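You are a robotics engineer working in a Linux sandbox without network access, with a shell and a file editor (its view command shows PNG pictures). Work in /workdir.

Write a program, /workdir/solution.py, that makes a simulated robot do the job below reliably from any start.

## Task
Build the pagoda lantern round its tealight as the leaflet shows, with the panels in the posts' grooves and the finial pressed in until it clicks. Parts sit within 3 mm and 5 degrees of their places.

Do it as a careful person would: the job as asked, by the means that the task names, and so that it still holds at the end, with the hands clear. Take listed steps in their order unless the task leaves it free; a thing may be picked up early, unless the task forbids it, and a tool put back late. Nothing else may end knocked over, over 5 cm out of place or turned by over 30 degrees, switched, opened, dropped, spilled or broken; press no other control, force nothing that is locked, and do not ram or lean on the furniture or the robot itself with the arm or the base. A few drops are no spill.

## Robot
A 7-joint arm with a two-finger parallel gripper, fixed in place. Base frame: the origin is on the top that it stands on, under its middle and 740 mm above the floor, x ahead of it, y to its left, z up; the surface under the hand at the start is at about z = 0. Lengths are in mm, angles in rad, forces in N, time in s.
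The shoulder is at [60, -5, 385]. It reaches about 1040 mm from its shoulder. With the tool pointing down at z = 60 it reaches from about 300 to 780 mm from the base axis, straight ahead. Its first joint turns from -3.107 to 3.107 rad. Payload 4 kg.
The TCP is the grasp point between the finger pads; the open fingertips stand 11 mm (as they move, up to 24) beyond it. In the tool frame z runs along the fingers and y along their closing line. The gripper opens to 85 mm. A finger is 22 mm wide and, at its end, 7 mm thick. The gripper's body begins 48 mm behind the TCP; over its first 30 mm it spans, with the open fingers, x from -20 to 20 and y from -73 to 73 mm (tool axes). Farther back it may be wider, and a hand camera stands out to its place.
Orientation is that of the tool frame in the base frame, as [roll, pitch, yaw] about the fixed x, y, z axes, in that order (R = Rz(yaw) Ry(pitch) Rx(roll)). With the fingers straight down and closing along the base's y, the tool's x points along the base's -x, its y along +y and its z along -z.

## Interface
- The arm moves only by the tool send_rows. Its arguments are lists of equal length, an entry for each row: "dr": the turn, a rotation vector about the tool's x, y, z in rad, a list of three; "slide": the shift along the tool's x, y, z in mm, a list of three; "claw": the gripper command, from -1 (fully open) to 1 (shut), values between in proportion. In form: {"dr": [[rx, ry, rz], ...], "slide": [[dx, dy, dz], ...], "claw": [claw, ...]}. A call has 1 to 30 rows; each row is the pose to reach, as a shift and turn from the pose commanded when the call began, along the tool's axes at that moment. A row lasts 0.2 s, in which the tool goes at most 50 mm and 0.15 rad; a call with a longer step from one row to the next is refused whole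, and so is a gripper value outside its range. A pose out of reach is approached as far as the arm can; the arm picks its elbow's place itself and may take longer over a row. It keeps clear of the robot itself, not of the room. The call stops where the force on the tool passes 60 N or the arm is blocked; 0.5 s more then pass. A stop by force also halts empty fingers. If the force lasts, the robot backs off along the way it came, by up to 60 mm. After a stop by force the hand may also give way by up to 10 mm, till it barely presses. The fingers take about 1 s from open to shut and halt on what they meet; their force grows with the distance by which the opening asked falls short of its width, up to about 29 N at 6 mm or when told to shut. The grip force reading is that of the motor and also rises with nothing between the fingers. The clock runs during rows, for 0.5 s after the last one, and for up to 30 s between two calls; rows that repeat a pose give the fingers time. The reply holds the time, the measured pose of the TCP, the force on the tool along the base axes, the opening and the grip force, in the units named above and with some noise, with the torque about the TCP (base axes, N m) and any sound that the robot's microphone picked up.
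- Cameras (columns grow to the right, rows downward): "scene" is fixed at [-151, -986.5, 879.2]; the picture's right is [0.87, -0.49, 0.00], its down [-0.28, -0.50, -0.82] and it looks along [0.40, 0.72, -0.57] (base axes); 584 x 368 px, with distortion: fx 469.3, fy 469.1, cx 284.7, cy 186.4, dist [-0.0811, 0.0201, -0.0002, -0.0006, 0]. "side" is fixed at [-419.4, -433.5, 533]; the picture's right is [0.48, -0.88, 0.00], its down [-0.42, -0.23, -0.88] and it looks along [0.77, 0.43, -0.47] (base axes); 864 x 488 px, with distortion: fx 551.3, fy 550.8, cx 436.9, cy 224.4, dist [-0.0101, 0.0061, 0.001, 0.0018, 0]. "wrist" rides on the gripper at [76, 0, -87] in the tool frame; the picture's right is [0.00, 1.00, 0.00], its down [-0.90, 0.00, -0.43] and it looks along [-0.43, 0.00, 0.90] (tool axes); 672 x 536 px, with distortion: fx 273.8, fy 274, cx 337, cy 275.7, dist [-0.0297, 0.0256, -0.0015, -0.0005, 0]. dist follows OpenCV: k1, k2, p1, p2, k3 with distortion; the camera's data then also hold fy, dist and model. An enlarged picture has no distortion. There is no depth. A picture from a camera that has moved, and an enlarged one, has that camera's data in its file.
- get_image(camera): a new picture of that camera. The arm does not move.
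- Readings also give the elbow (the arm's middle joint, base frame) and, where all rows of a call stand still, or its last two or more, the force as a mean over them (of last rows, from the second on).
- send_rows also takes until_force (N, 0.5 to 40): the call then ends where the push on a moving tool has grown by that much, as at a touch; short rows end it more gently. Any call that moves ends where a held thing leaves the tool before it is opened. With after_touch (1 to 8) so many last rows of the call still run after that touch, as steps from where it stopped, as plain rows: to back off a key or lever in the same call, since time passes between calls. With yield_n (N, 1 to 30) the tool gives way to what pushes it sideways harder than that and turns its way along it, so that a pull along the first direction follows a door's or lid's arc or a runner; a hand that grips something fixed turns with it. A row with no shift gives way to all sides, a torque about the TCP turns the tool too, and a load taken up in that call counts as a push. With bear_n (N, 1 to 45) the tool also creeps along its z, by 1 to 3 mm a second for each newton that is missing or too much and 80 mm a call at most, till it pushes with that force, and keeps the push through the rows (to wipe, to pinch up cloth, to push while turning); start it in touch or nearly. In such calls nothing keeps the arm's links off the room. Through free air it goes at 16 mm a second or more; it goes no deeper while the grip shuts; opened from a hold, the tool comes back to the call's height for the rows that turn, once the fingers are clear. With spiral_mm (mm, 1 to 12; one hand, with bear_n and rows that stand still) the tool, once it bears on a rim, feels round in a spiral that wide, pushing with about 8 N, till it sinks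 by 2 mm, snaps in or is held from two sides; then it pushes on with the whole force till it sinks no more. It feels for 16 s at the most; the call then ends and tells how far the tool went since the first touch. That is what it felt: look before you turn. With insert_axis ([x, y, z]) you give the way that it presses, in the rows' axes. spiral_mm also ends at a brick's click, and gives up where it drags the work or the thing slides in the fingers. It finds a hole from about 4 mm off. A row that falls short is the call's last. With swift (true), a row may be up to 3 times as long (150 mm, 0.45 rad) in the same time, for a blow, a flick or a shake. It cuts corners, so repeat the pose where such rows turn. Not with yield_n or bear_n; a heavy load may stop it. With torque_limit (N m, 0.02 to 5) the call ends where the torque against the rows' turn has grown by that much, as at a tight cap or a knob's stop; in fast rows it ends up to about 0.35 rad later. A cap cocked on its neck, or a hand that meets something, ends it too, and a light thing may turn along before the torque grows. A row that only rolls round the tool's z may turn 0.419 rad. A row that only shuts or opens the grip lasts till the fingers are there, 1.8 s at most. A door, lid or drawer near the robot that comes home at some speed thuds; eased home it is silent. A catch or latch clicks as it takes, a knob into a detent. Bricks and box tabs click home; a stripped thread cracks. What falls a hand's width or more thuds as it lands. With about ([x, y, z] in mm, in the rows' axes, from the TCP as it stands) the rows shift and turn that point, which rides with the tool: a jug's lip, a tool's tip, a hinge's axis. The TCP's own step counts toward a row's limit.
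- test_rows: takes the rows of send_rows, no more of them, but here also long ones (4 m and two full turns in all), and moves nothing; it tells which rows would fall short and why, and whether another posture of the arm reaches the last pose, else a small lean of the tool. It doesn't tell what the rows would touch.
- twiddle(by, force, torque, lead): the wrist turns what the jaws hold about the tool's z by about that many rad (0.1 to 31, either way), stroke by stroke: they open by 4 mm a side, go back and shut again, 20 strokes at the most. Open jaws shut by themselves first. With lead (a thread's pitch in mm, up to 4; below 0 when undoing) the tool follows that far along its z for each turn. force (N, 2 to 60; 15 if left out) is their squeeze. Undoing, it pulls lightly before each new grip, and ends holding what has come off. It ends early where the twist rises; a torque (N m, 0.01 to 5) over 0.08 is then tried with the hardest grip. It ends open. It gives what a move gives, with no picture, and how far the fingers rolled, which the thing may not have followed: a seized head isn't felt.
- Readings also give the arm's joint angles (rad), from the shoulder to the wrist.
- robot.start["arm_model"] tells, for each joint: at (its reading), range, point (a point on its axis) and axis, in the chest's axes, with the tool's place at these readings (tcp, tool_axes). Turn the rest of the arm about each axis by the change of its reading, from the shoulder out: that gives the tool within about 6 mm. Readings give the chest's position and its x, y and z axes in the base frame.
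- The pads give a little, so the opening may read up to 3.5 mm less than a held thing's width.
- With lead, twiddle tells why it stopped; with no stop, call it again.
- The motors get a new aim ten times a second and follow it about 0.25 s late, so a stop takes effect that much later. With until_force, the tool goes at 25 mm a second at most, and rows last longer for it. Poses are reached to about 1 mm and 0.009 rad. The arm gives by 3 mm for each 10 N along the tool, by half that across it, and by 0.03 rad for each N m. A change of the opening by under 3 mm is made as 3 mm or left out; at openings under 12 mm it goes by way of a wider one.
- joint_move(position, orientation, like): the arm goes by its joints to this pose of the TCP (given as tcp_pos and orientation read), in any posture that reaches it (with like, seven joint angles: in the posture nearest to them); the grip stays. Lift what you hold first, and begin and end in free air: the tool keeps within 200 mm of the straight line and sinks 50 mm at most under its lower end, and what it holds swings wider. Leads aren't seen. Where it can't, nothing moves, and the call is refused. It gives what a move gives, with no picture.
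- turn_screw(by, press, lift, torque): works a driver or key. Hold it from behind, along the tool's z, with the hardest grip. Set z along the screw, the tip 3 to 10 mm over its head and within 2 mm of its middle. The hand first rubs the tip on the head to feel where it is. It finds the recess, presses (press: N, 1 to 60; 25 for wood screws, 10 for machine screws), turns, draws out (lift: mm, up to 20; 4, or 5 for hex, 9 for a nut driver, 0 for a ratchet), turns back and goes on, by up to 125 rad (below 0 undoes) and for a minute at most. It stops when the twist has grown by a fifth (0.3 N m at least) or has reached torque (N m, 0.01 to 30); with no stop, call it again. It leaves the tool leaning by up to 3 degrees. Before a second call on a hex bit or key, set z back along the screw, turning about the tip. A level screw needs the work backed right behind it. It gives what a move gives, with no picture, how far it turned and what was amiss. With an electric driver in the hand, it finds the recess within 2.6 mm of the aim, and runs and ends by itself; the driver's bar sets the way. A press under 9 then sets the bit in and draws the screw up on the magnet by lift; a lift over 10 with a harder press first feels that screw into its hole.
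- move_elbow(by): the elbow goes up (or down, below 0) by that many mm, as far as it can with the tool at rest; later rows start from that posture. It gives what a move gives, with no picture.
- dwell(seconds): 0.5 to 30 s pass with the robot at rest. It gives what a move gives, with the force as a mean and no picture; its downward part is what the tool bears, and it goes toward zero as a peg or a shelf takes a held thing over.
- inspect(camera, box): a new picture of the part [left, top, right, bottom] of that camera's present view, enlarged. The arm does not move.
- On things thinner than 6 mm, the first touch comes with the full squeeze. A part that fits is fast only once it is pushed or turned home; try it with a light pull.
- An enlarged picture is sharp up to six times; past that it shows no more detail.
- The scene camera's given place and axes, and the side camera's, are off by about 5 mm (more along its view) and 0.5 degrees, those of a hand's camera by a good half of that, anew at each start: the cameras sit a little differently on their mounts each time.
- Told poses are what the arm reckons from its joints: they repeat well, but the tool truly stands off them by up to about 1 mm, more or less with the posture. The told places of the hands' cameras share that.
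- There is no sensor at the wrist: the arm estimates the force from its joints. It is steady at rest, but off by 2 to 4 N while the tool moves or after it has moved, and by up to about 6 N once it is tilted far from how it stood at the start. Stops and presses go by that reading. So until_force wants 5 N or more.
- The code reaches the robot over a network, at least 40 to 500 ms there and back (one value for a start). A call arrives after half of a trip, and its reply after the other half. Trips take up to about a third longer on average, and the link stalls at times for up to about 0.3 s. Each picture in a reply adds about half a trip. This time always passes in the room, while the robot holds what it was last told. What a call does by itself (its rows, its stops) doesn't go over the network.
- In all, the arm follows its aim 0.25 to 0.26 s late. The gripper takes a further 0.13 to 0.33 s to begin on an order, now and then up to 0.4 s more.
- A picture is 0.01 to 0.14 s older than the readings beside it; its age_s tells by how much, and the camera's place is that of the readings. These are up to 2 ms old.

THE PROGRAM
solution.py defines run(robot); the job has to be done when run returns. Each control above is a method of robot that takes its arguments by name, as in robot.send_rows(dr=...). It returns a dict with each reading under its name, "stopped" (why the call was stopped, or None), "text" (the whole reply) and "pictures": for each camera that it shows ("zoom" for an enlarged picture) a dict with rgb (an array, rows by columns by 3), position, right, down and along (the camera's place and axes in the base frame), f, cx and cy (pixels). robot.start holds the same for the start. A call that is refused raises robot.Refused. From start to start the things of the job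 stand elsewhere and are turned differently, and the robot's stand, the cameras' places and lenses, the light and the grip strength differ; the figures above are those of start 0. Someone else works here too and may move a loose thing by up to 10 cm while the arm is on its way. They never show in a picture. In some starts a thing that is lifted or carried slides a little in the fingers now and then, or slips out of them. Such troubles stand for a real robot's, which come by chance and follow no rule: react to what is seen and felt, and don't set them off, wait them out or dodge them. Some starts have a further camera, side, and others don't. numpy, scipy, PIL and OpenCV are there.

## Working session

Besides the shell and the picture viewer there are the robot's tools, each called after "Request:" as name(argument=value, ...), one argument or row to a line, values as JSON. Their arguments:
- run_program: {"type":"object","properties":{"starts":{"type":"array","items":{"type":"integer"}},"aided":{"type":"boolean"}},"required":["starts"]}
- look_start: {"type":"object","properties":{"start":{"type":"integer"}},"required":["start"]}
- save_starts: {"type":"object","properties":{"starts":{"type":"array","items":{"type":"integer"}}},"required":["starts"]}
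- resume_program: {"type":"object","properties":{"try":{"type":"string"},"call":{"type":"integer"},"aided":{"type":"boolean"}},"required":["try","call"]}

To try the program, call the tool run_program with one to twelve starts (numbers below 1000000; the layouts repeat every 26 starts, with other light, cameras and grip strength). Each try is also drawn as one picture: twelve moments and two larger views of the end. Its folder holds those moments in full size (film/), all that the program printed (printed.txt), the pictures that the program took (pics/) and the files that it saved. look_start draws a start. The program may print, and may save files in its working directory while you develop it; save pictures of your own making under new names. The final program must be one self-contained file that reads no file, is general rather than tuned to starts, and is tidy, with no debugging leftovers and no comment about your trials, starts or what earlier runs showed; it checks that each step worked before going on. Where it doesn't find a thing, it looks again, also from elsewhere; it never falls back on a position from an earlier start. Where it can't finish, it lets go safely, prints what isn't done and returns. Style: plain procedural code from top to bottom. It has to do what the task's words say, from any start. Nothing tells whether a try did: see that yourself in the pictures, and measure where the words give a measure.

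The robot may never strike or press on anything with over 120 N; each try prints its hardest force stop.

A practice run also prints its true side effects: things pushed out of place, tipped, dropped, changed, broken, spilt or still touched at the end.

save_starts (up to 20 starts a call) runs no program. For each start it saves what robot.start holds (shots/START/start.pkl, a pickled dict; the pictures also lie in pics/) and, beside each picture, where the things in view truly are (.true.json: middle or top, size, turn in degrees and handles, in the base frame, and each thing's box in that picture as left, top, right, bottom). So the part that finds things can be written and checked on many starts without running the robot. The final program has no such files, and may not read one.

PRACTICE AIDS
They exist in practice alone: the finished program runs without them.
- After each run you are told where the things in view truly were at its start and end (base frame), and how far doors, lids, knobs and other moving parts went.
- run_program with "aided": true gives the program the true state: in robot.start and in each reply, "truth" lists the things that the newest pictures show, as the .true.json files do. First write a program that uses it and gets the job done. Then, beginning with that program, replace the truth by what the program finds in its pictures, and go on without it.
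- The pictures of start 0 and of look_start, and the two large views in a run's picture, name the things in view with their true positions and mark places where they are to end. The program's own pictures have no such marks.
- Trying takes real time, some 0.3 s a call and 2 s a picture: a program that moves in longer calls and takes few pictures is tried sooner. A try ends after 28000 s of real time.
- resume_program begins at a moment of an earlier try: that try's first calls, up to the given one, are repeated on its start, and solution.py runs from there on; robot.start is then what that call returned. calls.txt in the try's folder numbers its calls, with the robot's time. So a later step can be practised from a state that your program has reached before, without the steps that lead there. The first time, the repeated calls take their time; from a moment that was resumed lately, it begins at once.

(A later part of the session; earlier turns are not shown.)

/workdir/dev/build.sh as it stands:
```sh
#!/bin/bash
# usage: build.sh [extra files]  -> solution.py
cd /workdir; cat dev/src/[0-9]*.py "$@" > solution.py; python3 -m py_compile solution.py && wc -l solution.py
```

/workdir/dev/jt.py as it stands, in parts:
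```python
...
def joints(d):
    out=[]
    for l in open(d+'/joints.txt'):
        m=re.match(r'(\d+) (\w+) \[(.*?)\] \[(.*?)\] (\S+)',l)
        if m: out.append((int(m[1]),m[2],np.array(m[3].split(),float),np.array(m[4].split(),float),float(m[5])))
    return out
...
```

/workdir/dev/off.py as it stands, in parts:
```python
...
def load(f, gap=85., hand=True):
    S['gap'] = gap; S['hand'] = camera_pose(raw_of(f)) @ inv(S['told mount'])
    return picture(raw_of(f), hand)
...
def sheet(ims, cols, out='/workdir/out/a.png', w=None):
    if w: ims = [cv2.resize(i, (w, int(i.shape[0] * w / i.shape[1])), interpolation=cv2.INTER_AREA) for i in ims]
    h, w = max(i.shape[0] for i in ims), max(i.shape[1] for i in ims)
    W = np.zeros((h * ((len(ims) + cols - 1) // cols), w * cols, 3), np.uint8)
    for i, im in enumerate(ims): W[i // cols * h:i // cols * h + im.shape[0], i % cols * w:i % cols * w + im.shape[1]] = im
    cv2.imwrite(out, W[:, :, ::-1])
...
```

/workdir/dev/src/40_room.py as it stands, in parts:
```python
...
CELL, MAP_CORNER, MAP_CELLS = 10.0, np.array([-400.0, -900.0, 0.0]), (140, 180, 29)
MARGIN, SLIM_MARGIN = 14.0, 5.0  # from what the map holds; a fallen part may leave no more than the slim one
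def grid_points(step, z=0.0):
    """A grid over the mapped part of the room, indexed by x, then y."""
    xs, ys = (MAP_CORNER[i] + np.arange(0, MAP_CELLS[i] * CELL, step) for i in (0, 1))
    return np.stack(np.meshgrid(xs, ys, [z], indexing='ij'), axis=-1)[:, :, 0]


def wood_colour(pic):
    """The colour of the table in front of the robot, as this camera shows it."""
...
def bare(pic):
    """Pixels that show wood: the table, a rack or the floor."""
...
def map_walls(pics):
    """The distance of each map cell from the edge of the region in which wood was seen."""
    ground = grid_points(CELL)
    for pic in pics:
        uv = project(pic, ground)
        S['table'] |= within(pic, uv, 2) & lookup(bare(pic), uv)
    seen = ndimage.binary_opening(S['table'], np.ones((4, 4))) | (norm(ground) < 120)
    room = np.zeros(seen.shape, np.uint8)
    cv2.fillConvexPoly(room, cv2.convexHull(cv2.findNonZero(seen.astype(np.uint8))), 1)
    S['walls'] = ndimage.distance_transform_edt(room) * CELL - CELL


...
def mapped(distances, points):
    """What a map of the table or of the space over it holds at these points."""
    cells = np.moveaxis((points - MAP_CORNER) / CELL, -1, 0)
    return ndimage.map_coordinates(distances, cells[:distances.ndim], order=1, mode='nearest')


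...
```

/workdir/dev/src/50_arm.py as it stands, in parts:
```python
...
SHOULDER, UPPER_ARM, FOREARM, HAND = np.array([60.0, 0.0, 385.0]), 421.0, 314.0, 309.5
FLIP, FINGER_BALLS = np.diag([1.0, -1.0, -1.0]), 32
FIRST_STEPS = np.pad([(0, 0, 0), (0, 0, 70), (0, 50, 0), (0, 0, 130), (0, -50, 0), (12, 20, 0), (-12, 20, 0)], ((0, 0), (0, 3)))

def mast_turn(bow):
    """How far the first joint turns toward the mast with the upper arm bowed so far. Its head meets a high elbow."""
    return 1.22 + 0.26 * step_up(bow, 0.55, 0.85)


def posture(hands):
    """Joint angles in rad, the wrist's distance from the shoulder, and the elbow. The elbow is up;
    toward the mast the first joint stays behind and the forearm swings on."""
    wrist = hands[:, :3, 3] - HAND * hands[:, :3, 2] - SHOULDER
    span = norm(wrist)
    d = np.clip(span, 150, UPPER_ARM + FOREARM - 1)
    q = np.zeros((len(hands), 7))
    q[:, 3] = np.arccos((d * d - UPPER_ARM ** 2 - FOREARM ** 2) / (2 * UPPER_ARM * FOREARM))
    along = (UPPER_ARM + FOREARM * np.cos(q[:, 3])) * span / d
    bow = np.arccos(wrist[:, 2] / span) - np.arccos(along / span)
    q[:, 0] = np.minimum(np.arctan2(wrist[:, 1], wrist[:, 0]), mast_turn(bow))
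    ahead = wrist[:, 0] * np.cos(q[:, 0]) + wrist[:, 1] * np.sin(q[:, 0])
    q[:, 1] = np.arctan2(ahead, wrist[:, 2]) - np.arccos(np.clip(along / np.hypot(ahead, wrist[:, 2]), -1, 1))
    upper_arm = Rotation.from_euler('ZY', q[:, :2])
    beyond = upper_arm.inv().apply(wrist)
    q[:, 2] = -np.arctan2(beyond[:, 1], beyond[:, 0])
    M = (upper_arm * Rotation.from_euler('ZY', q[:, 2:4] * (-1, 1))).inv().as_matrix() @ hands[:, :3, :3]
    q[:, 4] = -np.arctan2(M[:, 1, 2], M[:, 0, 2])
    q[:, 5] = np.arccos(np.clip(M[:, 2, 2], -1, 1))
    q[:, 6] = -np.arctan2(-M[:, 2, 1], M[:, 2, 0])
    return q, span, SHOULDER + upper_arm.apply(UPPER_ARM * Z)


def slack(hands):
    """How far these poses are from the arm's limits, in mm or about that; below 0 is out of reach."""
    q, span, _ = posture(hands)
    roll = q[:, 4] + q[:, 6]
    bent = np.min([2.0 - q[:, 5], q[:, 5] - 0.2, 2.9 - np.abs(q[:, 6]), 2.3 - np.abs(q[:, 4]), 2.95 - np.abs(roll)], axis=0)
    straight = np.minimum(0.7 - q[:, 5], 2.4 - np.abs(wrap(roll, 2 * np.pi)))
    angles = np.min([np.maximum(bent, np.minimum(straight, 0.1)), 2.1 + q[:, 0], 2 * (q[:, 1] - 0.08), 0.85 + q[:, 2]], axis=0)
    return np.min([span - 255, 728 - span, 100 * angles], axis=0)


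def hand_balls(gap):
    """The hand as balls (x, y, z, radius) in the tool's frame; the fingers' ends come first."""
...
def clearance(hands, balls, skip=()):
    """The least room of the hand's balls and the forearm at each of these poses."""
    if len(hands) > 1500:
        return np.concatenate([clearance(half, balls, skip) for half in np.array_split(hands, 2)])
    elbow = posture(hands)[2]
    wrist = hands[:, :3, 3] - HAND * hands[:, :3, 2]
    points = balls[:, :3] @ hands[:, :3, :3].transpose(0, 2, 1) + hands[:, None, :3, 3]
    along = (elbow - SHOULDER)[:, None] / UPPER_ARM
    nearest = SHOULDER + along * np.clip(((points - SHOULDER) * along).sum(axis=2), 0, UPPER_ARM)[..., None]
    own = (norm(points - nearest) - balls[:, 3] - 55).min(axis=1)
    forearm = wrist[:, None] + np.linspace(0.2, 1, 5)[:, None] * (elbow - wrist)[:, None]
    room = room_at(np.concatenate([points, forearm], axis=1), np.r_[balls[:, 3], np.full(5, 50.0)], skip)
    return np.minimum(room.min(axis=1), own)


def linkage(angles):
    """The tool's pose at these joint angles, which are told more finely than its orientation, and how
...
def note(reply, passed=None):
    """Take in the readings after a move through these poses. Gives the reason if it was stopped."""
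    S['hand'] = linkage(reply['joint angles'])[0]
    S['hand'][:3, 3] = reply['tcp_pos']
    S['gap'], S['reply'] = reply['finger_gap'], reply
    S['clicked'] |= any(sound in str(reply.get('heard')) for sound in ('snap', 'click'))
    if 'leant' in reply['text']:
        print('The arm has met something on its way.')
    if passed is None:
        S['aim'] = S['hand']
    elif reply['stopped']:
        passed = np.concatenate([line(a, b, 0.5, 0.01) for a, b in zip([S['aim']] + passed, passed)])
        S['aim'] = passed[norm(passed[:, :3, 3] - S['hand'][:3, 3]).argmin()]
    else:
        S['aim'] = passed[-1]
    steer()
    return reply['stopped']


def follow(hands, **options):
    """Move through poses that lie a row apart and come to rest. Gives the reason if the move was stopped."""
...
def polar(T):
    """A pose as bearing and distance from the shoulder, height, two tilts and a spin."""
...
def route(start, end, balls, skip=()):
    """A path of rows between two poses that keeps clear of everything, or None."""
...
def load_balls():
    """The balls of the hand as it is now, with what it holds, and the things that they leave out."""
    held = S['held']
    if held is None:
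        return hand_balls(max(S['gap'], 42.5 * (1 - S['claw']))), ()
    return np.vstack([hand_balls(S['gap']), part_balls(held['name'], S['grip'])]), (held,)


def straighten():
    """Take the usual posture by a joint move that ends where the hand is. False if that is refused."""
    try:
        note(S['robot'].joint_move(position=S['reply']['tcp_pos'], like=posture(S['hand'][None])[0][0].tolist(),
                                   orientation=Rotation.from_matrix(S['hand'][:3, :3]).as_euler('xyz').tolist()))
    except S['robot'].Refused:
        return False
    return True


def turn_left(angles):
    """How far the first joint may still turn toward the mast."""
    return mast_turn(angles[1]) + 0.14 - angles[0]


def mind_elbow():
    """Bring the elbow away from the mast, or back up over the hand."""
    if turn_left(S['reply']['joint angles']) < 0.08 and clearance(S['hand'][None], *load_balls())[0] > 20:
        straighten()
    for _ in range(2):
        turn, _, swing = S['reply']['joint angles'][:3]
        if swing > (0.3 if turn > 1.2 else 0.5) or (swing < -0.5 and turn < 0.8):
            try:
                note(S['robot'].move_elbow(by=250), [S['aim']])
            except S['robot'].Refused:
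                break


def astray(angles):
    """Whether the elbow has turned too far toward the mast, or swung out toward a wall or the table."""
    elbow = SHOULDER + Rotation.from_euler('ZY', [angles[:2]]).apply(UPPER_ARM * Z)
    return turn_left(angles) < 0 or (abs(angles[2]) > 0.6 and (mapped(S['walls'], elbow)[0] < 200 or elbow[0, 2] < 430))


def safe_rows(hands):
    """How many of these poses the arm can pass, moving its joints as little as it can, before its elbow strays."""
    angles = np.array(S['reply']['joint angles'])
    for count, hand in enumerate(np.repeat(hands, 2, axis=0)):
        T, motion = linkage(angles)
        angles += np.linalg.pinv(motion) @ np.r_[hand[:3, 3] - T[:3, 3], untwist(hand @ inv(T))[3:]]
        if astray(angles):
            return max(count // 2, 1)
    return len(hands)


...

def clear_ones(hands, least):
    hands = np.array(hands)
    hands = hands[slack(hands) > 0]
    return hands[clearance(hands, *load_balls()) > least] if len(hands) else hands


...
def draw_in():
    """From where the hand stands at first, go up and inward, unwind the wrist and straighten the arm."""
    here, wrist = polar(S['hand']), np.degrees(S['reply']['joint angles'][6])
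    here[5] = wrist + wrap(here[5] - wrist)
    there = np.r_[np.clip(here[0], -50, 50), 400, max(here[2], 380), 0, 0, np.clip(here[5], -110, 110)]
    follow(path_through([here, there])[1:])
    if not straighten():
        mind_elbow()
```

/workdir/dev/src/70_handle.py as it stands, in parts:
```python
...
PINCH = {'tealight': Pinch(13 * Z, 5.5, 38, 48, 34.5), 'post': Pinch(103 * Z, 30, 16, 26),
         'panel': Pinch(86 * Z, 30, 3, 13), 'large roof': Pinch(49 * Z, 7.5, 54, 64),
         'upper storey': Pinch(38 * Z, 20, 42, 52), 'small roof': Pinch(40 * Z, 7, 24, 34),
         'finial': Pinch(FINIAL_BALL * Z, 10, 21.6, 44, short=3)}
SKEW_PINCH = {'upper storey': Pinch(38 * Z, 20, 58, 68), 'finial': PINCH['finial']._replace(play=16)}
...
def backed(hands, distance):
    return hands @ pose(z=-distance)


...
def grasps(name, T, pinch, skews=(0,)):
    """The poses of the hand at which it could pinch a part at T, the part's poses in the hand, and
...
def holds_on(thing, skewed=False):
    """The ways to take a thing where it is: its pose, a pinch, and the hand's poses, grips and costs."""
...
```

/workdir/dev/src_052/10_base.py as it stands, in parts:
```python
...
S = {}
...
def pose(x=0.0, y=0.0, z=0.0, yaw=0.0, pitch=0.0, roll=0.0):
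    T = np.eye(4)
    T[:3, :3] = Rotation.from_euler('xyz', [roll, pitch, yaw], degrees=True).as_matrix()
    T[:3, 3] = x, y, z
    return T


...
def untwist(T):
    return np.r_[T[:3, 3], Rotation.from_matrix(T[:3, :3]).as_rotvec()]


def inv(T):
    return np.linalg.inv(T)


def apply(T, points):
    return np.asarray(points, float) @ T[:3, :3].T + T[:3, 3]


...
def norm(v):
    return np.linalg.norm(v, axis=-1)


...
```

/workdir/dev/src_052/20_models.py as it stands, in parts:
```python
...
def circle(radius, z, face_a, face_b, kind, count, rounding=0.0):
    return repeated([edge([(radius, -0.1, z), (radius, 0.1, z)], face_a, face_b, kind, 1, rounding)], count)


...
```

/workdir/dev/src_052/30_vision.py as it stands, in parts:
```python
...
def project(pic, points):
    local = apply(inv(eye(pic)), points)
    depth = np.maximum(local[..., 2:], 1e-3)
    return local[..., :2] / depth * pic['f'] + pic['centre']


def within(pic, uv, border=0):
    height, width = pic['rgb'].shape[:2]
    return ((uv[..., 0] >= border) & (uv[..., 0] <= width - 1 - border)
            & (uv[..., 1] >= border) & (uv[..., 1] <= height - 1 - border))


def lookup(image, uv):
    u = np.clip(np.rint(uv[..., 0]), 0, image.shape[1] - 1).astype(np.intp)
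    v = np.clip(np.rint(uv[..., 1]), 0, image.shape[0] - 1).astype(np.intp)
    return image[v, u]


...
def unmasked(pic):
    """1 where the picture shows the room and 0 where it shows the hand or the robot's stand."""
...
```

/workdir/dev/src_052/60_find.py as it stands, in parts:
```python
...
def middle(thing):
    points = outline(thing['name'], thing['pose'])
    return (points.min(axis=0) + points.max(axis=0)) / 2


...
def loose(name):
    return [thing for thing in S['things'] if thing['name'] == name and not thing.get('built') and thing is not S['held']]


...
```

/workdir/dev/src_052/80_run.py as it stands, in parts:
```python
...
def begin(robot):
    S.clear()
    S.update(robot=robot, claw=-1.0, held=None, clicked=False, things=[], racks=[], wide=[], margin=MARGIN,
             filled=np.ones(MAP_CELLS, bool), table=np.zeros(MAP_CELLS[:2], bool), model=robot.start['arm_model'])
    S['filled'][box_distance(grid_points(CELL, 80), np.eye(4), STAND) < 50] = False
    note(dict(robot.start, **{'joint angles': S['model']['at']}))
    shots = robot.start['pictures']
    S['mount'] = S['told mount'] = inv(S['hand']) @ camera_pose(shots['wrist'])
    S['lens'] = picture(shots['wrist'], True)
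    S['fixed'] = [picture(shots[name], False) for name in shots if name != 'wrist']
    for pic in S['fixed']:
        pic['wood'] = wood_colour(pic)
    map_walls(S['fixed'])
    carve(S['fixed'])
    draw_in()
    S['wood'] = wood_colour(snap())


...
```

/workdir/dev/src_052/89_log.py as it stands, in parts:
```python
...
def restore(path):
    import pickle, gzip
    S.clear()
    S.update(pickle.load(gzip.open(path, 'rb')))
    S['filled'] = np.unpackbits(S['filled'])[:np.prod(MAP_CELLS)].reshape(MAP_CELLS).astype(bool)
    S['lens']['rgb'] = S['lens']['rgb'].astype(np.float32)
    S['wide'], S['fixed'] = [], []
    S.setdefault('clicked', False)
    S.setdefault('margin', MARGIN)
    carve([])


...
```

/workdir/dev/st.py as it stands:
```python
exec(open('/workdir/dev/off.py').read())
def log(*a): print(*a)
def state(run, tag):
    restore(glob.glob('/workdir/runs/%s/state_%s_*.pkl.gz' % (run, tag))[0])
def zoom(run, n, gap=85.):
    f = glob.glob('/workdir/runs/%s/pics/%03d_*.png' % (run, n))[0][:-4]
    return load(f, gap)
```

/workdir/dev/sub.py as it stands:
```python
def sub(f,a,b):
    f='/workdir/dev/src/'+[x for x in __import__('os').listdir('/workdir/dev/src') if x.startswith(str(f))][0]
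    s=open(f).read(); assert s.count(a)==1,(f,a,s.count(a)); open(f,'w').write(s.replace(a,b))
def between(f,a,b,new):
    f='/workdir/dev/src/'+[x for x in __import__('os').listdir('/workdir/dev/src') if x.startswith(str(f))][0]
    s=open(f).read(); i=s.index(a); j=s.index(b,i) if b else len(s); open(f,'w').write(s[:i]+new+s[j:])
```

View /workdir/out/a.png

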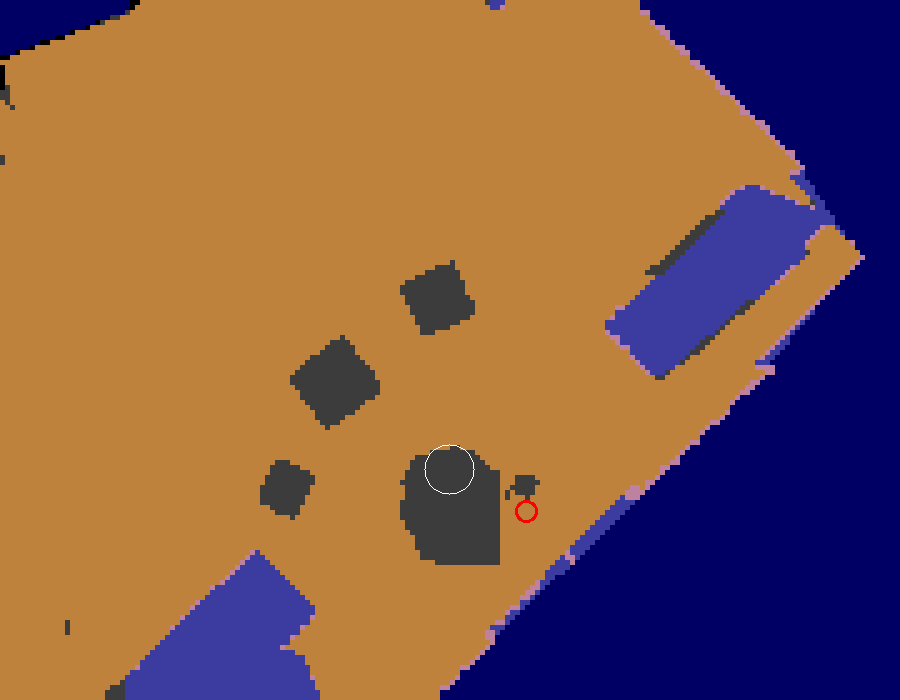

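```bash
cd /workdir; cat > dev/t42.py <<'P'
import re,collections
exec(open('/workdir/dev/st.py').read())
res=collections.defaultdict(list)
for d in sorted(glob.glob('/workdir/runs/04[5-9]_start*')+glob.glob('/workdir/runs/05[0145]_start*')):
    fs=sorted(glob.glob(d+'/state_9_*.gz'))
    if not fs: continue
    restore(fs[0]); n=int(d.split('start')[1])
    r=np.array([T[:2,3] for T,b in S['racks'] if b[0,3]<30]).mean(0)
    g=grid_points(CELL).reshape(-1,3); w=S['walls'].reshape(-1)
    key=tuple((r/20).round().astype(int)*20)
    # least mapped wall distance on a ring of 300 mm round the shoulder, front half and sides
    a=np.radians(np.arange(-120,121,10)); ring=np.c_[60+330*np.cos(a),330*np.sin(a),0*a]
    m=mapped(S['walls'],ring); res[key].append((n%26,round(m.min()),round(np.degrees(a[m.argmin()]))))
for k,v in sorted(res.items()): print(k,sorted(v))
P
python3 dev/t42.py | cut -c1-420
```

```text
(np.int64(240), np.int64(520)) [(11, 250, 0), (11, 250, 0), (11, 250, 0), (11, 260, 0), (11, 260, 0)]
(np.int64(300), np.int64(460)) [(1, 310, 0), (1, 310, 0), (19, 310, 0)]
(np.int64(300), np.int64(480)) [(1, 310, 0), (19, 300, 0)]
(np.int64(340), np.int64(260)) [(18, 300, 90), (18, 300, 90), (18, 300, 90), (18, 305, 100)]
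(np.int64(340), np.int64(360)) [(7, 360, 0), (7, 370, 0)]
(np.int64(340), np.int64(380)) [(7, 360, 0), (7, 360, 0)]
(np.int64(340), np.int64(460)) [(15, 360, 0)]
(np.int64(340), np.int64(480)) [(12, 350, 0), (12, 370, 0), (15, 360, 0), (17, 360, 0), (17, 363, 0)]
(np.int64(340), np.int64(560)) [(4, 369, -10)]
(np.int64(340), np.int64(580)) [(4, 360, 0), (4, 360, 0), (14, 360, 0), (14, 360, 0), (14, 360, 0), (14, 370, 0), (20, 360, 0), (20, 360, 0), (20, 386, 10), (25, 360, 0), (25, 365, -10), (25, 365, 0)]
(np.int64(520), np.int64(-300)) [(5, -10, -120), (5, -8, -120), (5, -2, -120), (23, -10, -120), (23, -10, -120), (23, -10, -120), (23, 275, -120), (24, -10, -120), (24, -10, -120), (24, -10, -120), (24, -10, -120), (24, -8, -120), (24, -8, -120)]
(np.int64(620), np.int64(120)) [(22, 368, -40), (22, 375, -50), (22, 375, -50)]
(np.int64(620), np.int64(200)) [(16, 319, -50), (16, 340, -50)]
(np.int64(640), np.int64(140)) [(13, 368, -40)]
(np.int64(640), np.int64(160)) [(3, 375, -50), (3, 375, -50), (3, 375, -50), (3, 375, -50), (6, 375, -50), (6, 383, -50), (6, 383, -50), (6, 383, -50), (9, 368, -40), (9, 368, -40), (9, 375, -50), (10, 368, -40), (10, 368, -40), (10, 375, -50), (13, 375, -50), (13, 390, -50)]
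(np.int64(640), np.int64(220)) [(2, 319, -50), (2, 333, -50), (2, 340, -50), (8, 319, -50), (8, 340, -50)]
(np.int64(640), np.int64(240)) [(2, 333, -50), (8, 319, -50)]
(np.int64(720), np.int64(220)) [(0, 368, -40), (0, 390, -50), (21, 368, -40), (21, 368, -40), (21, 375, -50)]
(np.int64(720), np.int64(240)) [(0, 375, -50)]
```

```bash
cd /workdir; cat > dev/t43.py <<'P'
exec(open('/workdir/dev/st.py').read())
ims=[]
for d in sorted(glob.glob('/workdir/runs/04[4-9]_start*')+glob.glob('/workdir/runs/05[0145]_start*')):
    n=int(d.split('start')[1]); fs=sorted(glob.glob(d+'/state_9_*.gz'))
    if n%26 not in (5,23,24) or not fs: continue
    restore(fs[0])
    m=mapped(S['walls'],np.array([(-50,-150,0),(100,-300,0),(250,-450,0.)]))
    print(os.path.basename(d),n%26,m.round(),np.round(S['wood'],2))
    if m.max()>140 or n==161:
        im=np.zeros(S['walls'].shape+(3,),np.uint8); im[S['walls']>0]=(60,60,60); im[S['table']]=(190,130,60)
        ims.append(cv2.resize(im,None,fx=2,fy=2,interpolation=cv2.INTER_NEAREST)[::-1,::-1])
        f=sorted(glob.glob(d+'/film/00*'))[0]; ims.append(cv2.resize(cv2.imread(f)[...,::-1],(440,280)))
sheet(ims,4)
P
python3 dev/t43.py
```

```text
045_start83 5 [110. 110. 110.] [0.31 0.42]
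047_start101 23 [96. 96. 96.] [0.25 0.3 ]
047_start102 24 [103. 103. 103.] [0.27 0.31]
048_start109 5 [125. 117. 117.] [0.26 0.33]
050_start127 23 [340. 480. 405.] [0.29 0.35]
051_start128 24 [124. 138. 125.] [0.29 0.39]
054_start153 23 [110. 110. 103.] [0.23 0.31]
054_start154 24 [103. 110. 110.] [0.31 0.39]
055_start154 24 [110. 110. 110.] [0.31 0.39]
055_start161 5 [129. 131. 131.] [0.25 0.31]
055_start179 23 [110. 110. 103.] [0.26 0.38]
055_start180 24 [110. 110. 103.] [0.37 0.43]
055_start206 24 [120. 131. 118.] [0.32 0.42]
```

View /workdir/out/a.png

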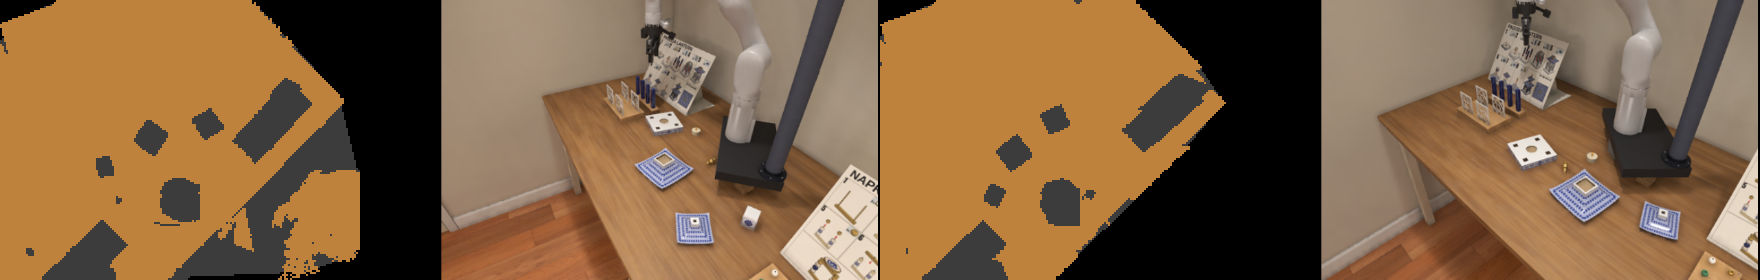

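```bash
cd /workdir; grep -n "S\['table'\]\|table=" dev/src/*.py; ls runs/055_start161/pics | head -8; cat > dev/t44.py <<'P'
exec(open('/workdir/dev/st.py').read())
from multiprocessing import Pool
def hull_of(t):
    ground=grid_points(CELL)
    seen = ndimage.binary_opening(t, np.ones((4, 4))) | (norm(ground) < 120)
    room = np.zeros(seen.shape, np.uint8)
    cv2.fillConvexPoly(room, cv2.convexHull(cv2.findNonZero(seen.astype(np.uint8))), 1)
    return ndimage.distance_transform_edt(room) * CELL - CELL
def one(d):
    cv2.setNumThreads(1)
    fs=sorted(glob.glob(d+'/state_1_*.gz'))
    if not fs: return None
    restore(fs[0]); last=S['calls']; old=S['walls']; things=S['things']
    ground=grid_points(CELL); yes=np.zeros(MAP_CELLS[:2]); no=yes.copy(); snaps=[]; k=0
    for f in sorted(glob.glob(d+'/pics/*.png')):
        c=int(os.path.basename(f)[:3]); cam=f[:-4].split('_')[-1]
        if c>last or cam not in ('wrist','scene','side') or (cam=='wrist' and c<4): continue
        pic=load(f[:-4],85.,cam=='wrist')
        if cam!='wrist': pic['wood']=wood_colour(pic)
        else: k+=1
        if k==1 and not snaps: snaps.append((yes.copy(),no.copy()))
        uv=project(pic,ground); shown=within(pic,uv,2)&(lookup(unmasked(pic),uv)>0); b=lookup(bare(pic),uv)
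        yes+=shown&b; no+=shown&~b
        if k==9: snaps.append((yes.copy(),no.copy()))
    snaps.append((yes,no))
    return d,old,snaps,np.array([middle(t) for t in things])
ds=sorted(glob.glob('/workdir/runs/04[78]_start*')+glob.glob('/workdir/runs/05[0145]_start*'))
with Pool(6) as p: R=[r for r in p.map(one,ds) if r]
pickle.dump(R,open('/workdir/out/votes.pkl','wb'))
print(len(R))
P
time python3 dev/t44.py; cat > dev/t45.py <<'P'
exec(open('/workdir/dev/t44.py').read().split('def one')[0])
R=pickle.load(open('/workdir/out/votes.pkl','rb'))
P3=np.array([(-50,-150,0),(100,-300,0),(250,-450,0.)])
for d,old,snaps,parts in R:
    n=int(d.split('start')[1])
    if n%26 in (5,23,24):
        print(os.path.basename(d),mapped(old,P3).round(),'|',*[mapped(hull_of(y*w>no),P3).round() for w in (1,2) for y,no in snaps[1:]],'| first',mapped(hull_of(snaps[0][0]*1.5>snaps[0][1]),P3).round())
for w in (1,1.5,2):
    out=[]
    for d,old,snaps,parts in R:
        for y,no in snaps[1:]:
            new=hull_of(y*w>no); m=mapped(new,parts); out.append((round(m.min()),round((mapped(old,parts)-m)[m<330].max(initial=0)),os.path.basename(d)))
    print(w,sorted(out)[:3],sorted(out,key=lambda o:-o[1])[:5])
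P
python3 dev/t45.py
```

```text
dev/src/40_room.py:41:        S['table'] |= within(pic, uv, 2) & lookup(bare(pic), uv)
dev/src/40_room.py:42:    seen = ndimage.binary_opening(S['table'], np.ones((4, 4))) | (norm(ground) < 120)
dev/src/80_run.py:22:             filled=np.ones(MAP_CELLS, bool), table=np.zeros(MAP_CELLS[:2], bool), model=robot.start['arm_model'])
000_scene.json
000_scene.png
000_side.json
000_side.png
000_wrist.json
000_wrist.png
003_wrist.json
003_wrist.png
68
047_start101 [96. 96. 96.] | [103. 103.  96.] [103. 103.  96.] [103. 103.  96.] [103. 103.  96.] | first [89. 89. 89.]
047_start102 [103. 103. 103.] | [96. 96. 96.] [96. 96. 90.] [103. 103.  96.] [103. 103.  96.] | first [103.  96.  96.]
048_start109 [125. 117. 117.] | [103.  96.  82.] [96. 96. 82.] [110. 110. 103.] [110. 103.  96.] | first [110. 110. 110.]
050_start127 [340. 480. 405.] | [96. 96. 96.] [96. 96. 66.] [222. 229. 182.] [235. 229. 182.] | first [107.  89.  61.]
051_start128 [124. 138. 125.] | [96. 96. 71.] [96. 96. 75.] [110. 124.  84.] [110. 124. 117.] | first [89. 89. 75.]
054_start153 [110. 110. 103.] | [96. 96. 72.] [96. 96. 72.] [96. 96. 96.] [96. 96. 96.] | first [89. 89. 80.]
054_start154 [103. 110. 110.] | [96. 89. 44.] [96. 89. 82.] [96. 96. 88.] [103. 103.  96.] | first [89. 89. 89.]
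055_start154 [110. 110. 110.] | [96. 89. 44.] [96. 89. 82.] [96. 96. 88.] [96. 96. 96.] | first [89. 89. 89.]
055_start161 [129. 131. 131.] | [107. 103.  96.] [107. 103.  96.] [125. 125. 104.] [117. 125. 103.] | first [129. 131. 131.]
055_start179 [110. 110. 103.] | [102.  96.  53.] [102.  96.  62.] [110. 110. 103.] [103. 103.  93.] | first [103. 103.  92.]
055_start180 [110. 110. 103.] | [96. 96. 62.] [102.  96.  75.] [103.  96.  89.] [103.  96.  96.] | first [103.  96.  75.]
055_start206 [120. 131. 118.] | [96. 96. 75.] [96. 96. 76.] [103. 103. 103.] [103. 103.  96.] | first [96. 96. 88.]
1 [(146, 92, '048_start109'), (147, 92, '048_start109'), (153, 96, '055_start161')] [(280, 303, '050_start127'), (280, 303, '050_start127'), (189, 215, '054_start155'), (189, 215, '054_start155'), (193, 211, '047_start103')]
1.5 [(154, 92, '048_start109'), (160, 58, '048_start109'), (167, 96, '055_start161')] [(280, 205, '050_start127'), (233, 175, '048_start115'), (233, 175, '048_start115'), (209, 133, '050_start125'), (210, 130, '050_start125')]
2 [(154, 51, '048_start109'), (160, 35, '048_start109'), (167, 72, '055_start161')] [(280, 205, '050_start127'), (233, 175, '048_start115'), (233, 175, '048_start115'), (209, 133, '050_start125'), (215, 123, '050_start125')]
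real	0m34.262s
user	1m3.586s
sys	0m2.540s
```

```bash
cd /workdir; cat > dev/t46.py <<'P'
exec(open('/workdir/dev/t44.py').read().split('def one')[0])
R=pickle.load(open('/workdir/out/votes.pkl','rb'))
ims=[]
for d,old,snaps,parts in R:
    if os.path.basename(d) in sys.argv[1:]:
        y,no=snaps[-1]; new=hull_of(y>no)
        im=np.zeros(old.shape+(3,),np.uint8); im[old>0]=(120,0,0); im[new>0]=(70,70,70); im[(y>0)]=(90,90,200); im[y>no]=(190,130,60)
        for p in parts: cv2.circle(im,(int((p[1]+900)/10),int((p[0]+400)/10)),1,(255,255,255),-1)
        im=np.ascontiguousarray(cv2.resize(im,None,fx=2,fy=2,interpolation=cv2.INTER_NEAREST)[::-1,::-1]); cv2.putText(im,d[-12:],(4,14),0,0.5,(255,255,255)); ims.append(im)
sheet(ims,3)
P
python3 dev/t46.py 054_start155 047_start103 048_start115 048_start109 050_start125 050_start127
```

```text
(no output)
```

View /workdir/out/a.png

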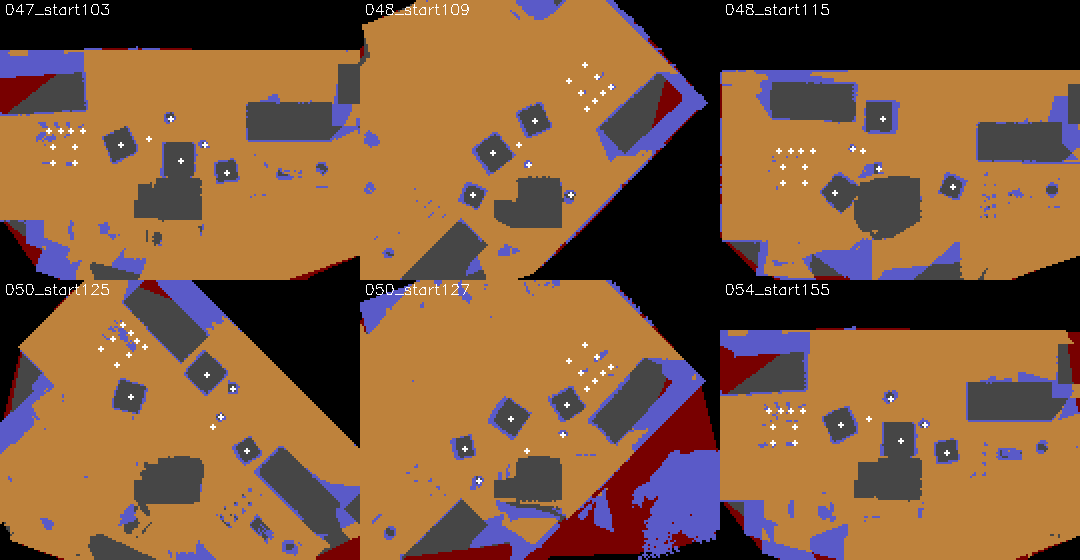

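```bash
cd /workdir; cp -r dev/src dev/src_055; python3 - <<'P'
exec(open('dev/sub.py').read())
sub('40','''    """The distance of each map cell from the edge of the region in which wood was seen."""''','''    """The distance of each map cell from the edge of the region that most pictures show as wood."""''')
sub('40','''        S['table'] |= within(pic, uv, 2) & lookup(bare(pic), uv)
    seen = ndimage.binary_opening(S['table'], np.ones((4, 4))) | (norm(ground) < 120)
''','''        S['votes'] += within(pic, uv, 2) * lookup(unmasked(pic), uv) * np.where(lookup(bare(pic), uv), 1, -1)
    seen = ndimage.binary_opening(S['votes'] > 0, np.ones((4, 4))) | (norm(ground) < 120)
''')
sub('40',"ndimage.distance_transform_edt(room) * CELL - CELL","ndimage.distance_transform_edt(room) * CELL - S['wall margin']")
sub('80',"""racks=[], wide=[], margin=MARGIN,
             filled=np.ones(MAP_CELLS, bool), table=np.zeros(MAP_CELLS[:2], bool), model=robot.start['arm_model'])
""","""racks=[], wide=[], margin=MARGIN, knocks=0,
             filled=np.ones(MAP_CELLS, bool), votes=np.zeros(MAP_CELLS[:2]), model=robot.start['arm_model'])
""")
sub('40',"- S['wall margin']","- CELL - 20 * S['knocks']")
sub('40','''that most pictures show as wood."""''','''that most pictures show as wood.
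    Each knock of the arm draws that edge in."""''')
sub('50',"""        print('The arm has met something on its way.')
""","""        print('The arm has met something, and keeps farther from the walls now.')
        S['knocks'] += 1
        map_walls([])
""")
sub('50',"""FLIP, FINGER_BALLS = np.diag([1.0, -1.0, -1.0]), 32
""","""FLIP, FINGER_BALLS, ELBOW_ROOM = np.diag([1.0, -1.0, -1.0]), 32, 95.0
""")
sub('50','''    """The least room of the hand's balls and the forearm at each of these poses."""''','''    """The least room of the hand's balls, the forearm and the elbow at each of these poses."""''')
sub('50',"    return np.minimum(room.min(axis=1), own)","    return np.min([room.min(axis=1), own, mapped(S['walls'], elbow) - ELBOW_ROOM], axis=0)")
between('50','def mind_elbow','def safe_rows','''def swung_out(angles):
    """Whether the elbow has swung out and come near a wall or the table."""
    elbow, swing = SHOULDER + Rotation.from_euler('ZY', [angles[:2]]).apply(UPPER_ARM * Z), min(abs(angles[2]), 0.6)
    return (swing > 0.1 and mapped(S['walls'], elbow)[0] < ELBOW_ROOM + 170 * swing) or (swing > 0.5 and elbow[0, 2] < 430)


def mind_elbow():
    """Bring the elbow away from the mast, or back up over the hand."""
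    if turn_left(S['reply']['joint angles']) < 0.08 and clearance(S['hand'][None], *load_balls())[0] > 20:
        straighten()
    for _ in range(2):
        turn, _, swing = angles = S['reply']['joint angles'][:3]
        most = 0.1 if swung_out(angles) else 0.3 if turn > 1.2 else 0.5
        if swing > most or (swing < -most and turn < 0.8):
            try:
                note(S['robot'].move_elbow(by=250), [S['aim']])
            except S['robot'].Refused:
                break


''')
sub('50',"        if astray(angles):","        if turn_left(angles) < 0 or swung_out(angles):")
sub('89',"""    S['filled'] = np.unpackbits""","""    S.setdefault('knocks', 0)
    if 'votes' not in S:
        S['votes'] = S['table'] * 5.0 - 2
    S['filled'] = np.unpackbits""")
P
dev/build.sh; tail -8 dev/src/89_log.py; cat > dev/t47.py <<'P'
exec(open('/workdir/dev/st.py').read())
def log(*a): pass
R={os.path.basename(r[0]):r for r in pickle.load(open('/workdir/out/votes.pkl','rb'))}
def votes(run):
    y,no=R[run][2][-1]; S['votes']=y-no; map_walls([])
state('055_start161','11'); votes('055_start161'); S['margin']=SLIM_MARGIN
t=loose('upper storey')[0]
for p in ((28.7,-159,66),(-23.7,-154.4,61.5),(-24,-170,61),(-24,-190,61)):
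    t['pose']=pose(p[0],p[1],0,p[2])
    h=holds_on(t,True)
    print(p,[(round(k[4].min(),1),polar(k[2][k[4].argmin()]).round(),mapped(S['walls'],posture(k[2][k[4].argmin()][None])[2]).round()) for k in h])
P
python3 dev/t47.py
```

```text
2186 solution.py
    log('END rss', resource.getrusage(resource.RUSAGE_SELF).ru_maxrss // 1000)


def keep_scene(name, pics, point):
    if 'robot' in S:
        S['scene'] = (name, [slimmed(p) for p in pics], point, S.get('truth'))
        checkpoint('scene')
        del S['scene']
(28.7, -159, 66) []
(-23.7, -154.4, 61.5) []
(-24, -170, 61) []
(-24, -190, 61) [(np.float64(23.8), array([-111.,  209.,   45.,  -52.,    7.,   82.]), array([139.])), (np.float64(42.3), array([-112.,  210.,   43.,  -49.,   16.,   72.]), array([99.]))]
```

```bash
cd /workdir; for r in 045_start83 048_start109; do grep -E "upper storey" runs/$r/log.txt | grep -vE "cost (9|10)\.[0-9]* pick \[ -79" | cut -c1-170 | tail -9; done; cat >> dev/t47.py <<'P'
t['pose']=pose(28.7,-159,0,66)
for pinch,sk in ((PINCH['upper storey'],(0,)),(SKEW_PINCH['upper storey'],(11,-11,22,-22,33,-33,45,-45))):
    picks,grips,cost=grasps('upper storey',t['pose'],pinch,sk)
    st=[picks,backed(picks,25),backed(picks,50),pose(z=8)@picks]
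    reach=np.min([slack(s) for s in st],0); balls=hand_balls(pinch.opening)
    el=np.min([mapped(S['walls'],posture(s)[2]) for s in st],0)
    ELBOW_ROOM=0
    fing=np.min([clearance(s,balls[:32],(t,)) for s in st],0); body=np.min([clearance(s,balls[32:],(t,)) for s in st],0)
    w=S['walls']; S['walls']=w+200
    body2=np.min([clearance(s,balls[32:],(t,)) for s in st],0); S['walls']=w; ELBOW_ROOM=95
    for k in np.argsort(-np.minimum(np.minimum(body2,fing),reach))[:6]: print(polar(picks[k]).round(),'reach %.0f fing %.1f body %.1f nowall %.1f elbow %.0f'%(reach[k],fing[k],body[k],body2[k],el[k]))
    print()
P
python3 dev/t47.py | tail -15
```

```text
[361 994 80] plan upper storey cost 63.34 pick [-100.  165.   45.  -18.   29.   32.] place [-78. 304.  75. -32. -10. 108.]
[366 1011 81] take upper storey [  28.63 -158.33   -0.12   -0.02   -0.1    65.96] moved [ 0.09 -0.36 -0.63] 0.91 true None
[375 1036 83] held upper storey [ 0.4   0.41 -0.85] [-0.17  0.59  1.3 ] 0.41 [0.41 0.41 0.37 0.37 0.42]
[404 1121 88] examine upper storey [ 120.  -297.5   67.5] -> [ 120.3  -299.83    0.31    0.      0.     64.48] 0.94
[404 1121 88] confirm upper storey [ 120.3  -299.83    0.31    0.      0.     64.48] 0.76
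[409 1138 89] take upper storey [ 119.99 -299.8     0.1     0.03    0.09   64.48] moved [-0.11  0.29 -0.21] 0.84 true None
[419 1165 90] held upper storey [ 0.07  0.02 -0.01] [-0.07  0.06  0.06] 0.85 [0.85 0.84 0.4  0.32 0.85]
[425 1180 90] placed upper storey [ 0.1   0.81  0.76  0.26 -0.    0.04] 0.85 true None
[437 1212 92] base upper storey [396.76  26.39 162.06   0.26   0.05 -64.11] [-0.3  -0.06  0.18] 0.76
[313 743 68] plan upper storey cost 63.2 pick [-100.  166.   45.  -21.   34.   31.] place [-78. 304.  74. -38. -12. 108.]
[319 759 68] take upper storey [  28.51 -158.86    0.34    0.05   -0.09   65.87] moved [-0.5  -0.48 -0.71] 0.86 true None
[327 778 70] held upper storey [ 0.1   0.15 -0.34] [-0.04  0.1   0.16] 0.86 [0.86 0.86 0.38 0.36 0.86]
[349 832 74] examine upper storey [ 120.  -297.5   60. ] -> [ 119.48 -299.27    0.64    0.04   -0.03   60.27] 0.68
[349 832 74] confirm upper storey [ 119.48 -299.27    0.64    0.04   -0.03   60.27] 0.8
[353 840 75] take upper storey [ 119.59 -299.33    0.22    0.06    0.06   60.21] moved [-0.   -0.14 -0.43] 0.85 true None
[363 863 76] held upper storey [0.12 0.1  0.21] [ 0.14 -0.    0.18] 0.84 [0.84 0.84 0.37 0.35 0.85]
[369 877 77] placed upper storey [ 0.05  0.92  0.91  0.24 -0.02  0.03] 0.75 true None
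[381 905 79] base upper storey [397.13  26.43 162.62   0.2    0.08 -63.93] [ 0.03 -0.11  0.08] 0.79
(-24, -190, 61) [(np.float64(23.8), array([-111.,  209.,   45.,  -52.,    7.,   82.]), array([139.])), (np.float64(42.3), array([-112.,  210.,   43.,  -49.,   16.,   72.]), array([99.]))]
[-98. 165.  43. -61.  18.  74.] reach 78 fing -27.4 body -27.4 nowall -27.4 elbow 245
[-98. 164.  44. -56.  16.  74.] reach 66 fing -3.0 body -27.5 nowall -27.5 elbow 237
[-98. 164.  45. -50.  14.  74.] reach 54 fing -3.9 body -29.1 nowall -29.1 elbow 228
[-100.  163.   48.  -21.    5. -104.] reach -29 fing -11.1 body -29.4 nowall -29.4 elbow 143
[-100.  163.   48.  -21.    5.   76.] reach -29 fing -11.1 body -29.4 nowall -29.4 elbow 143
[ -98.  164.   45.  -50.   14. -106.] reach -30 fing -3.9 body -29.1 nowall -29.1 elbow 228

[-99. 167.  42. -39.  43.  42.] reach 82 fing 6.1 body 5.6 nowall 5.6 elbow 91
[-100.  166.   45.  -18.   29.   31.] reach 31 fing 3.5 body 3.5 nowall 5.0 elbow 64
[-100.  166.   45.  -18.   29.   31.] reach 31 fing 3.5 body 3.5 nowall 5.0 elbow 64
[-100.  167.   43.  -35.   38.   43.] reach 69 fing 4.4 body 2.8 nowall 2.8 elbow 93
[-100.  167.   44.  -21.   34.   31.] reach 46 fing 1.4 body -1.5 nowall 8.8 elbow 62
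[-100.  167.   44.  -21.   34.   31.] reach 46 fing 1.4 body -1.5 nowall 8.8 elbow 62
```

```bash
cd /workdir; python3 - <<'P'
exec(open('dev/sub.py').read())
sub('50','''    toward the mast the first joint stays behind and the forearm swings on."""''','''    toward the mast or a wall the first joint stays behind and the forearm swings on."""''')
sub('50',"""    ahead = wrist[:, 0] * np.cos(q[:, 0])""","""    cramped = ELBOW_ROOM + 55 - mapped(S['walls'], elbow_at(q[:, 0], bow))
    q[:, 0] -= np.clip(q[:, 0], -1, 1) * np.clip(cramped / 250, 0, 0.45)
    ahead = wrist[:, 0] * np.cos(q[:, 0])""")
sub('50',"    return q, span, SHOULDER + upper_arm.apply(UPPER_ARM * Z)","    return q, span, elbow_at(q[:, 0], q[:, 1])")
sub('50','''def posture(hands):''','''def elbow_at(turn, bow):
    """Where the elbow is at these angles of the first two joints."""
    return SHOULDER + UPPER_ARM * np.c_[np.sin(bow) * np.cos(turn), np.sin(bow) * np.sin(turn), np.cos(bow)]


def posture(hands):''')
sub('50',"0.85 + q[:, 2]], axis=0)","0.85 - np.abs(q[:, 2])], axis=0)")
between('50','def straighten','def clear_ones','''def straighten(like):
    """Take about that posture by a joint move that ends where the hand is. False if that is refused."""
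    try:
        note(S['robot'].joint_move(position=S['reply']['tcp_pos'], like=posture(like[None])[0][0].tolist(),
                                   orientation=Rotation.from_matrix(S['hand'][:3, :3]).as_euler('xyz').tolist()))
    except S['robot'].Refused:
        return False
    return True


def turn_left(turn, bow):
    """How far the first joint may still turn toward the mast."""
    return mast_turn(bow) + 0.14 - turn


def wall_left(turn, bow):
    """How much nearer the elbow may still come to a wall."""
    return mapped(S['walls'], elbow_at(turn, bow)) - ELBOW_ROOM


def mind_elbow(ahead):
    """Bring the elbow away from the mast or a wall, or back up over the hand, which is bound for the pose ahead."""
    hands, angles = np.array([S['hand'], ahead]), S['reply']['joint angles']
    usual, roomy = posture(hands)[0], clearance(hands[:1], *load_balls())[0] > 20
    left = wall_left(*usual.T[:2])
    if left.min() < 70:
        if roomy and abs(angles[0] - usual[left.argmin(), 0]) > 0.1:
            straighten(hands[left.argmin()])
        return
    if roomy and turn_left(*angles[:2]) < 0.08:
        straighten(S['hand'])
    for _ in range(2):
        turn, bow, swing = S['reply']['joint angles'][:3]
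        most = 0.1 if wall_left(turn, bow)[0] < 70 else 0.3 if turn > 1.2 else 0.5
        if swing > most or (swing < -most and turn < 0.8):
            try:
                note(S['robot'].move_elbow(by=250), [S['aim']])
            except S['robot'].Refused:
                break


def safe_rows(hands):
    """How many of these poses the arm can pass, moving its joints as little as it can, before its elbow
    swings near the mast, a wall or the table. None at all if the first would bring it too near a wall."""
    angles = np.array(S['reply']['joint angles'])
    least = min(wall_left(*angles[:2])[0] - 1, -5)
    for count, hand in enumerate(np.repeat(hands, 2, axis=0)):
        T, motion = linkage(angles)
        angles += np.linalg.pinv(motion) @ np.r_[hand[:3, 3] - T[:3, 3], untwist(hand @ inv(T))[3:]]
        turn, bow, swing = angles[:3]
        if turn_left(turn, bow) < 0 or wall_left(turn, bow)[0] < 25 or (abs(swing) > 0.5 and bow > 1.46):
            return max(count // 2, int(wall_left(turn, bow)[0] > least))
    return len(hands)


def take_route(end):
    """Go to a pose by a clear route. False if there is none or the arm did not get there.
    The elbow swings out as the hand spins, so it is minded before the descent and where it would stray."""
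    hands = route(S['hand'], end, *load_balls())
    if hands is None or not len(hands):
        return hands is not None
    descent = len(hands) - int(np.argmax(hands[::-1, 2, 3] > hands[:, 2, 3].max() - 1))
    done = 0
    for stop in [descent] * (descent < len(hands) - 2) + [len(hands)]:
        while done < stop:
            count = safe_rows(hands[done:stop])
            if not count or follow(hands[done:done + count]):
                return False
            done += count
            mind_elbow(hands[:done + 10][-1])
    return norm(S['hand'][:3, 3] - end[:3, 3]) < 10


''')
sub('50',"""            straighten()
            log('WRIST'""","""            straighten(S['hand'])
            log('WRIST'""")
sub('50',"""    if not straighten():
        mind_elbow()""","""    if not straighten(S['hand']):
        mind_elbow(S['hand'])""")
sub('50','''    """Take about that posture by a joint move that ends where the hand is. False if that is refused."""''','''    """Take a posture like the usual one for that pose, by a joint move that ends where the hand is.
    False if that is refused."""''')
P
dev/build.sh; sed -i "s/^S\['table'\].*//" dev/t47.py; python3 dev/t47.py | cut -c1-330
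```

```text
2204 solution.py
(28.7, -159, 66) [(np.float64(43.1), array([-101.,  165.,   46.,   -7.,   21.,   20.]), array([144.]))]
(-23.7, -154.4, 61.5) []
(-24, -170, 61) [(np.float64(43.7), array([-115.,  192.,   43.,  -47.,   23.,   64.]), array([172.]))]
(-24, -190, 61) [(np.float64(23.8), array([-111.,  209.,   45.,  -52.,    7.,   82.]), array([155.])), (np.float64(31.1), array([-112.,  209.,   44.,  -44.,   14.,   72.]), array([163.]))]
[-101.  165.   49.    3.   16.  -13.] reach -4 fing -23.1 body -23.1 nowall -6.8 elbow 84
[-98. 165.  43. -61.  18.  74.] reach 78 fing -27.4 body -27.4 nowall -27.4 elbow 245
[-101.  165.   49.    3.   16.  167.] reach -27 fing -23.1 body -23.1 nowall -6.8 elbow 84
[-98. 164.  44. -56.  16.  74.] reach 66 fing -3.0 body -27.5 nowall -27.5 elbow 237
[-98. 164.  45. -50.  14.  74.] reach 54 fing -3.9 body -29.1 nowall -29.1 elbow 228
[-100.  163.   48.  -21.    5. -104.] reach -29 fing -11.1 body -29.4 nowall -29.4 elbow 150

[-99. 167.  42. -39.  43.  42.] reach 53 fing 6.1 body 5.6 nowall 5.6 elbow 169
[ -99.  167.   42.  -39.   43. -138.] reach 5 fing 6.1 body 5.6 nowall 5.6 elbow 169
[-100.  166.   45.  -18.   29.   31.] reach 35 fing 3.5 body 3.5 nowall 5.0 elbow 153
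[-100.  166.   45.  -18.   29.   31.] reach 35 fing 3.5 body 3.5 nowall 5.0 elbow 153
[-100.  166.   45.  -18.   29. -149.] reach 10 fing 3.5 body 3.5 nowall 5.0 elbow 153
[-100.  166.   45.  -18.   29. -149.] reach 10 fing 3.5 body 3.5 nowall 5.0 elbow 153
```

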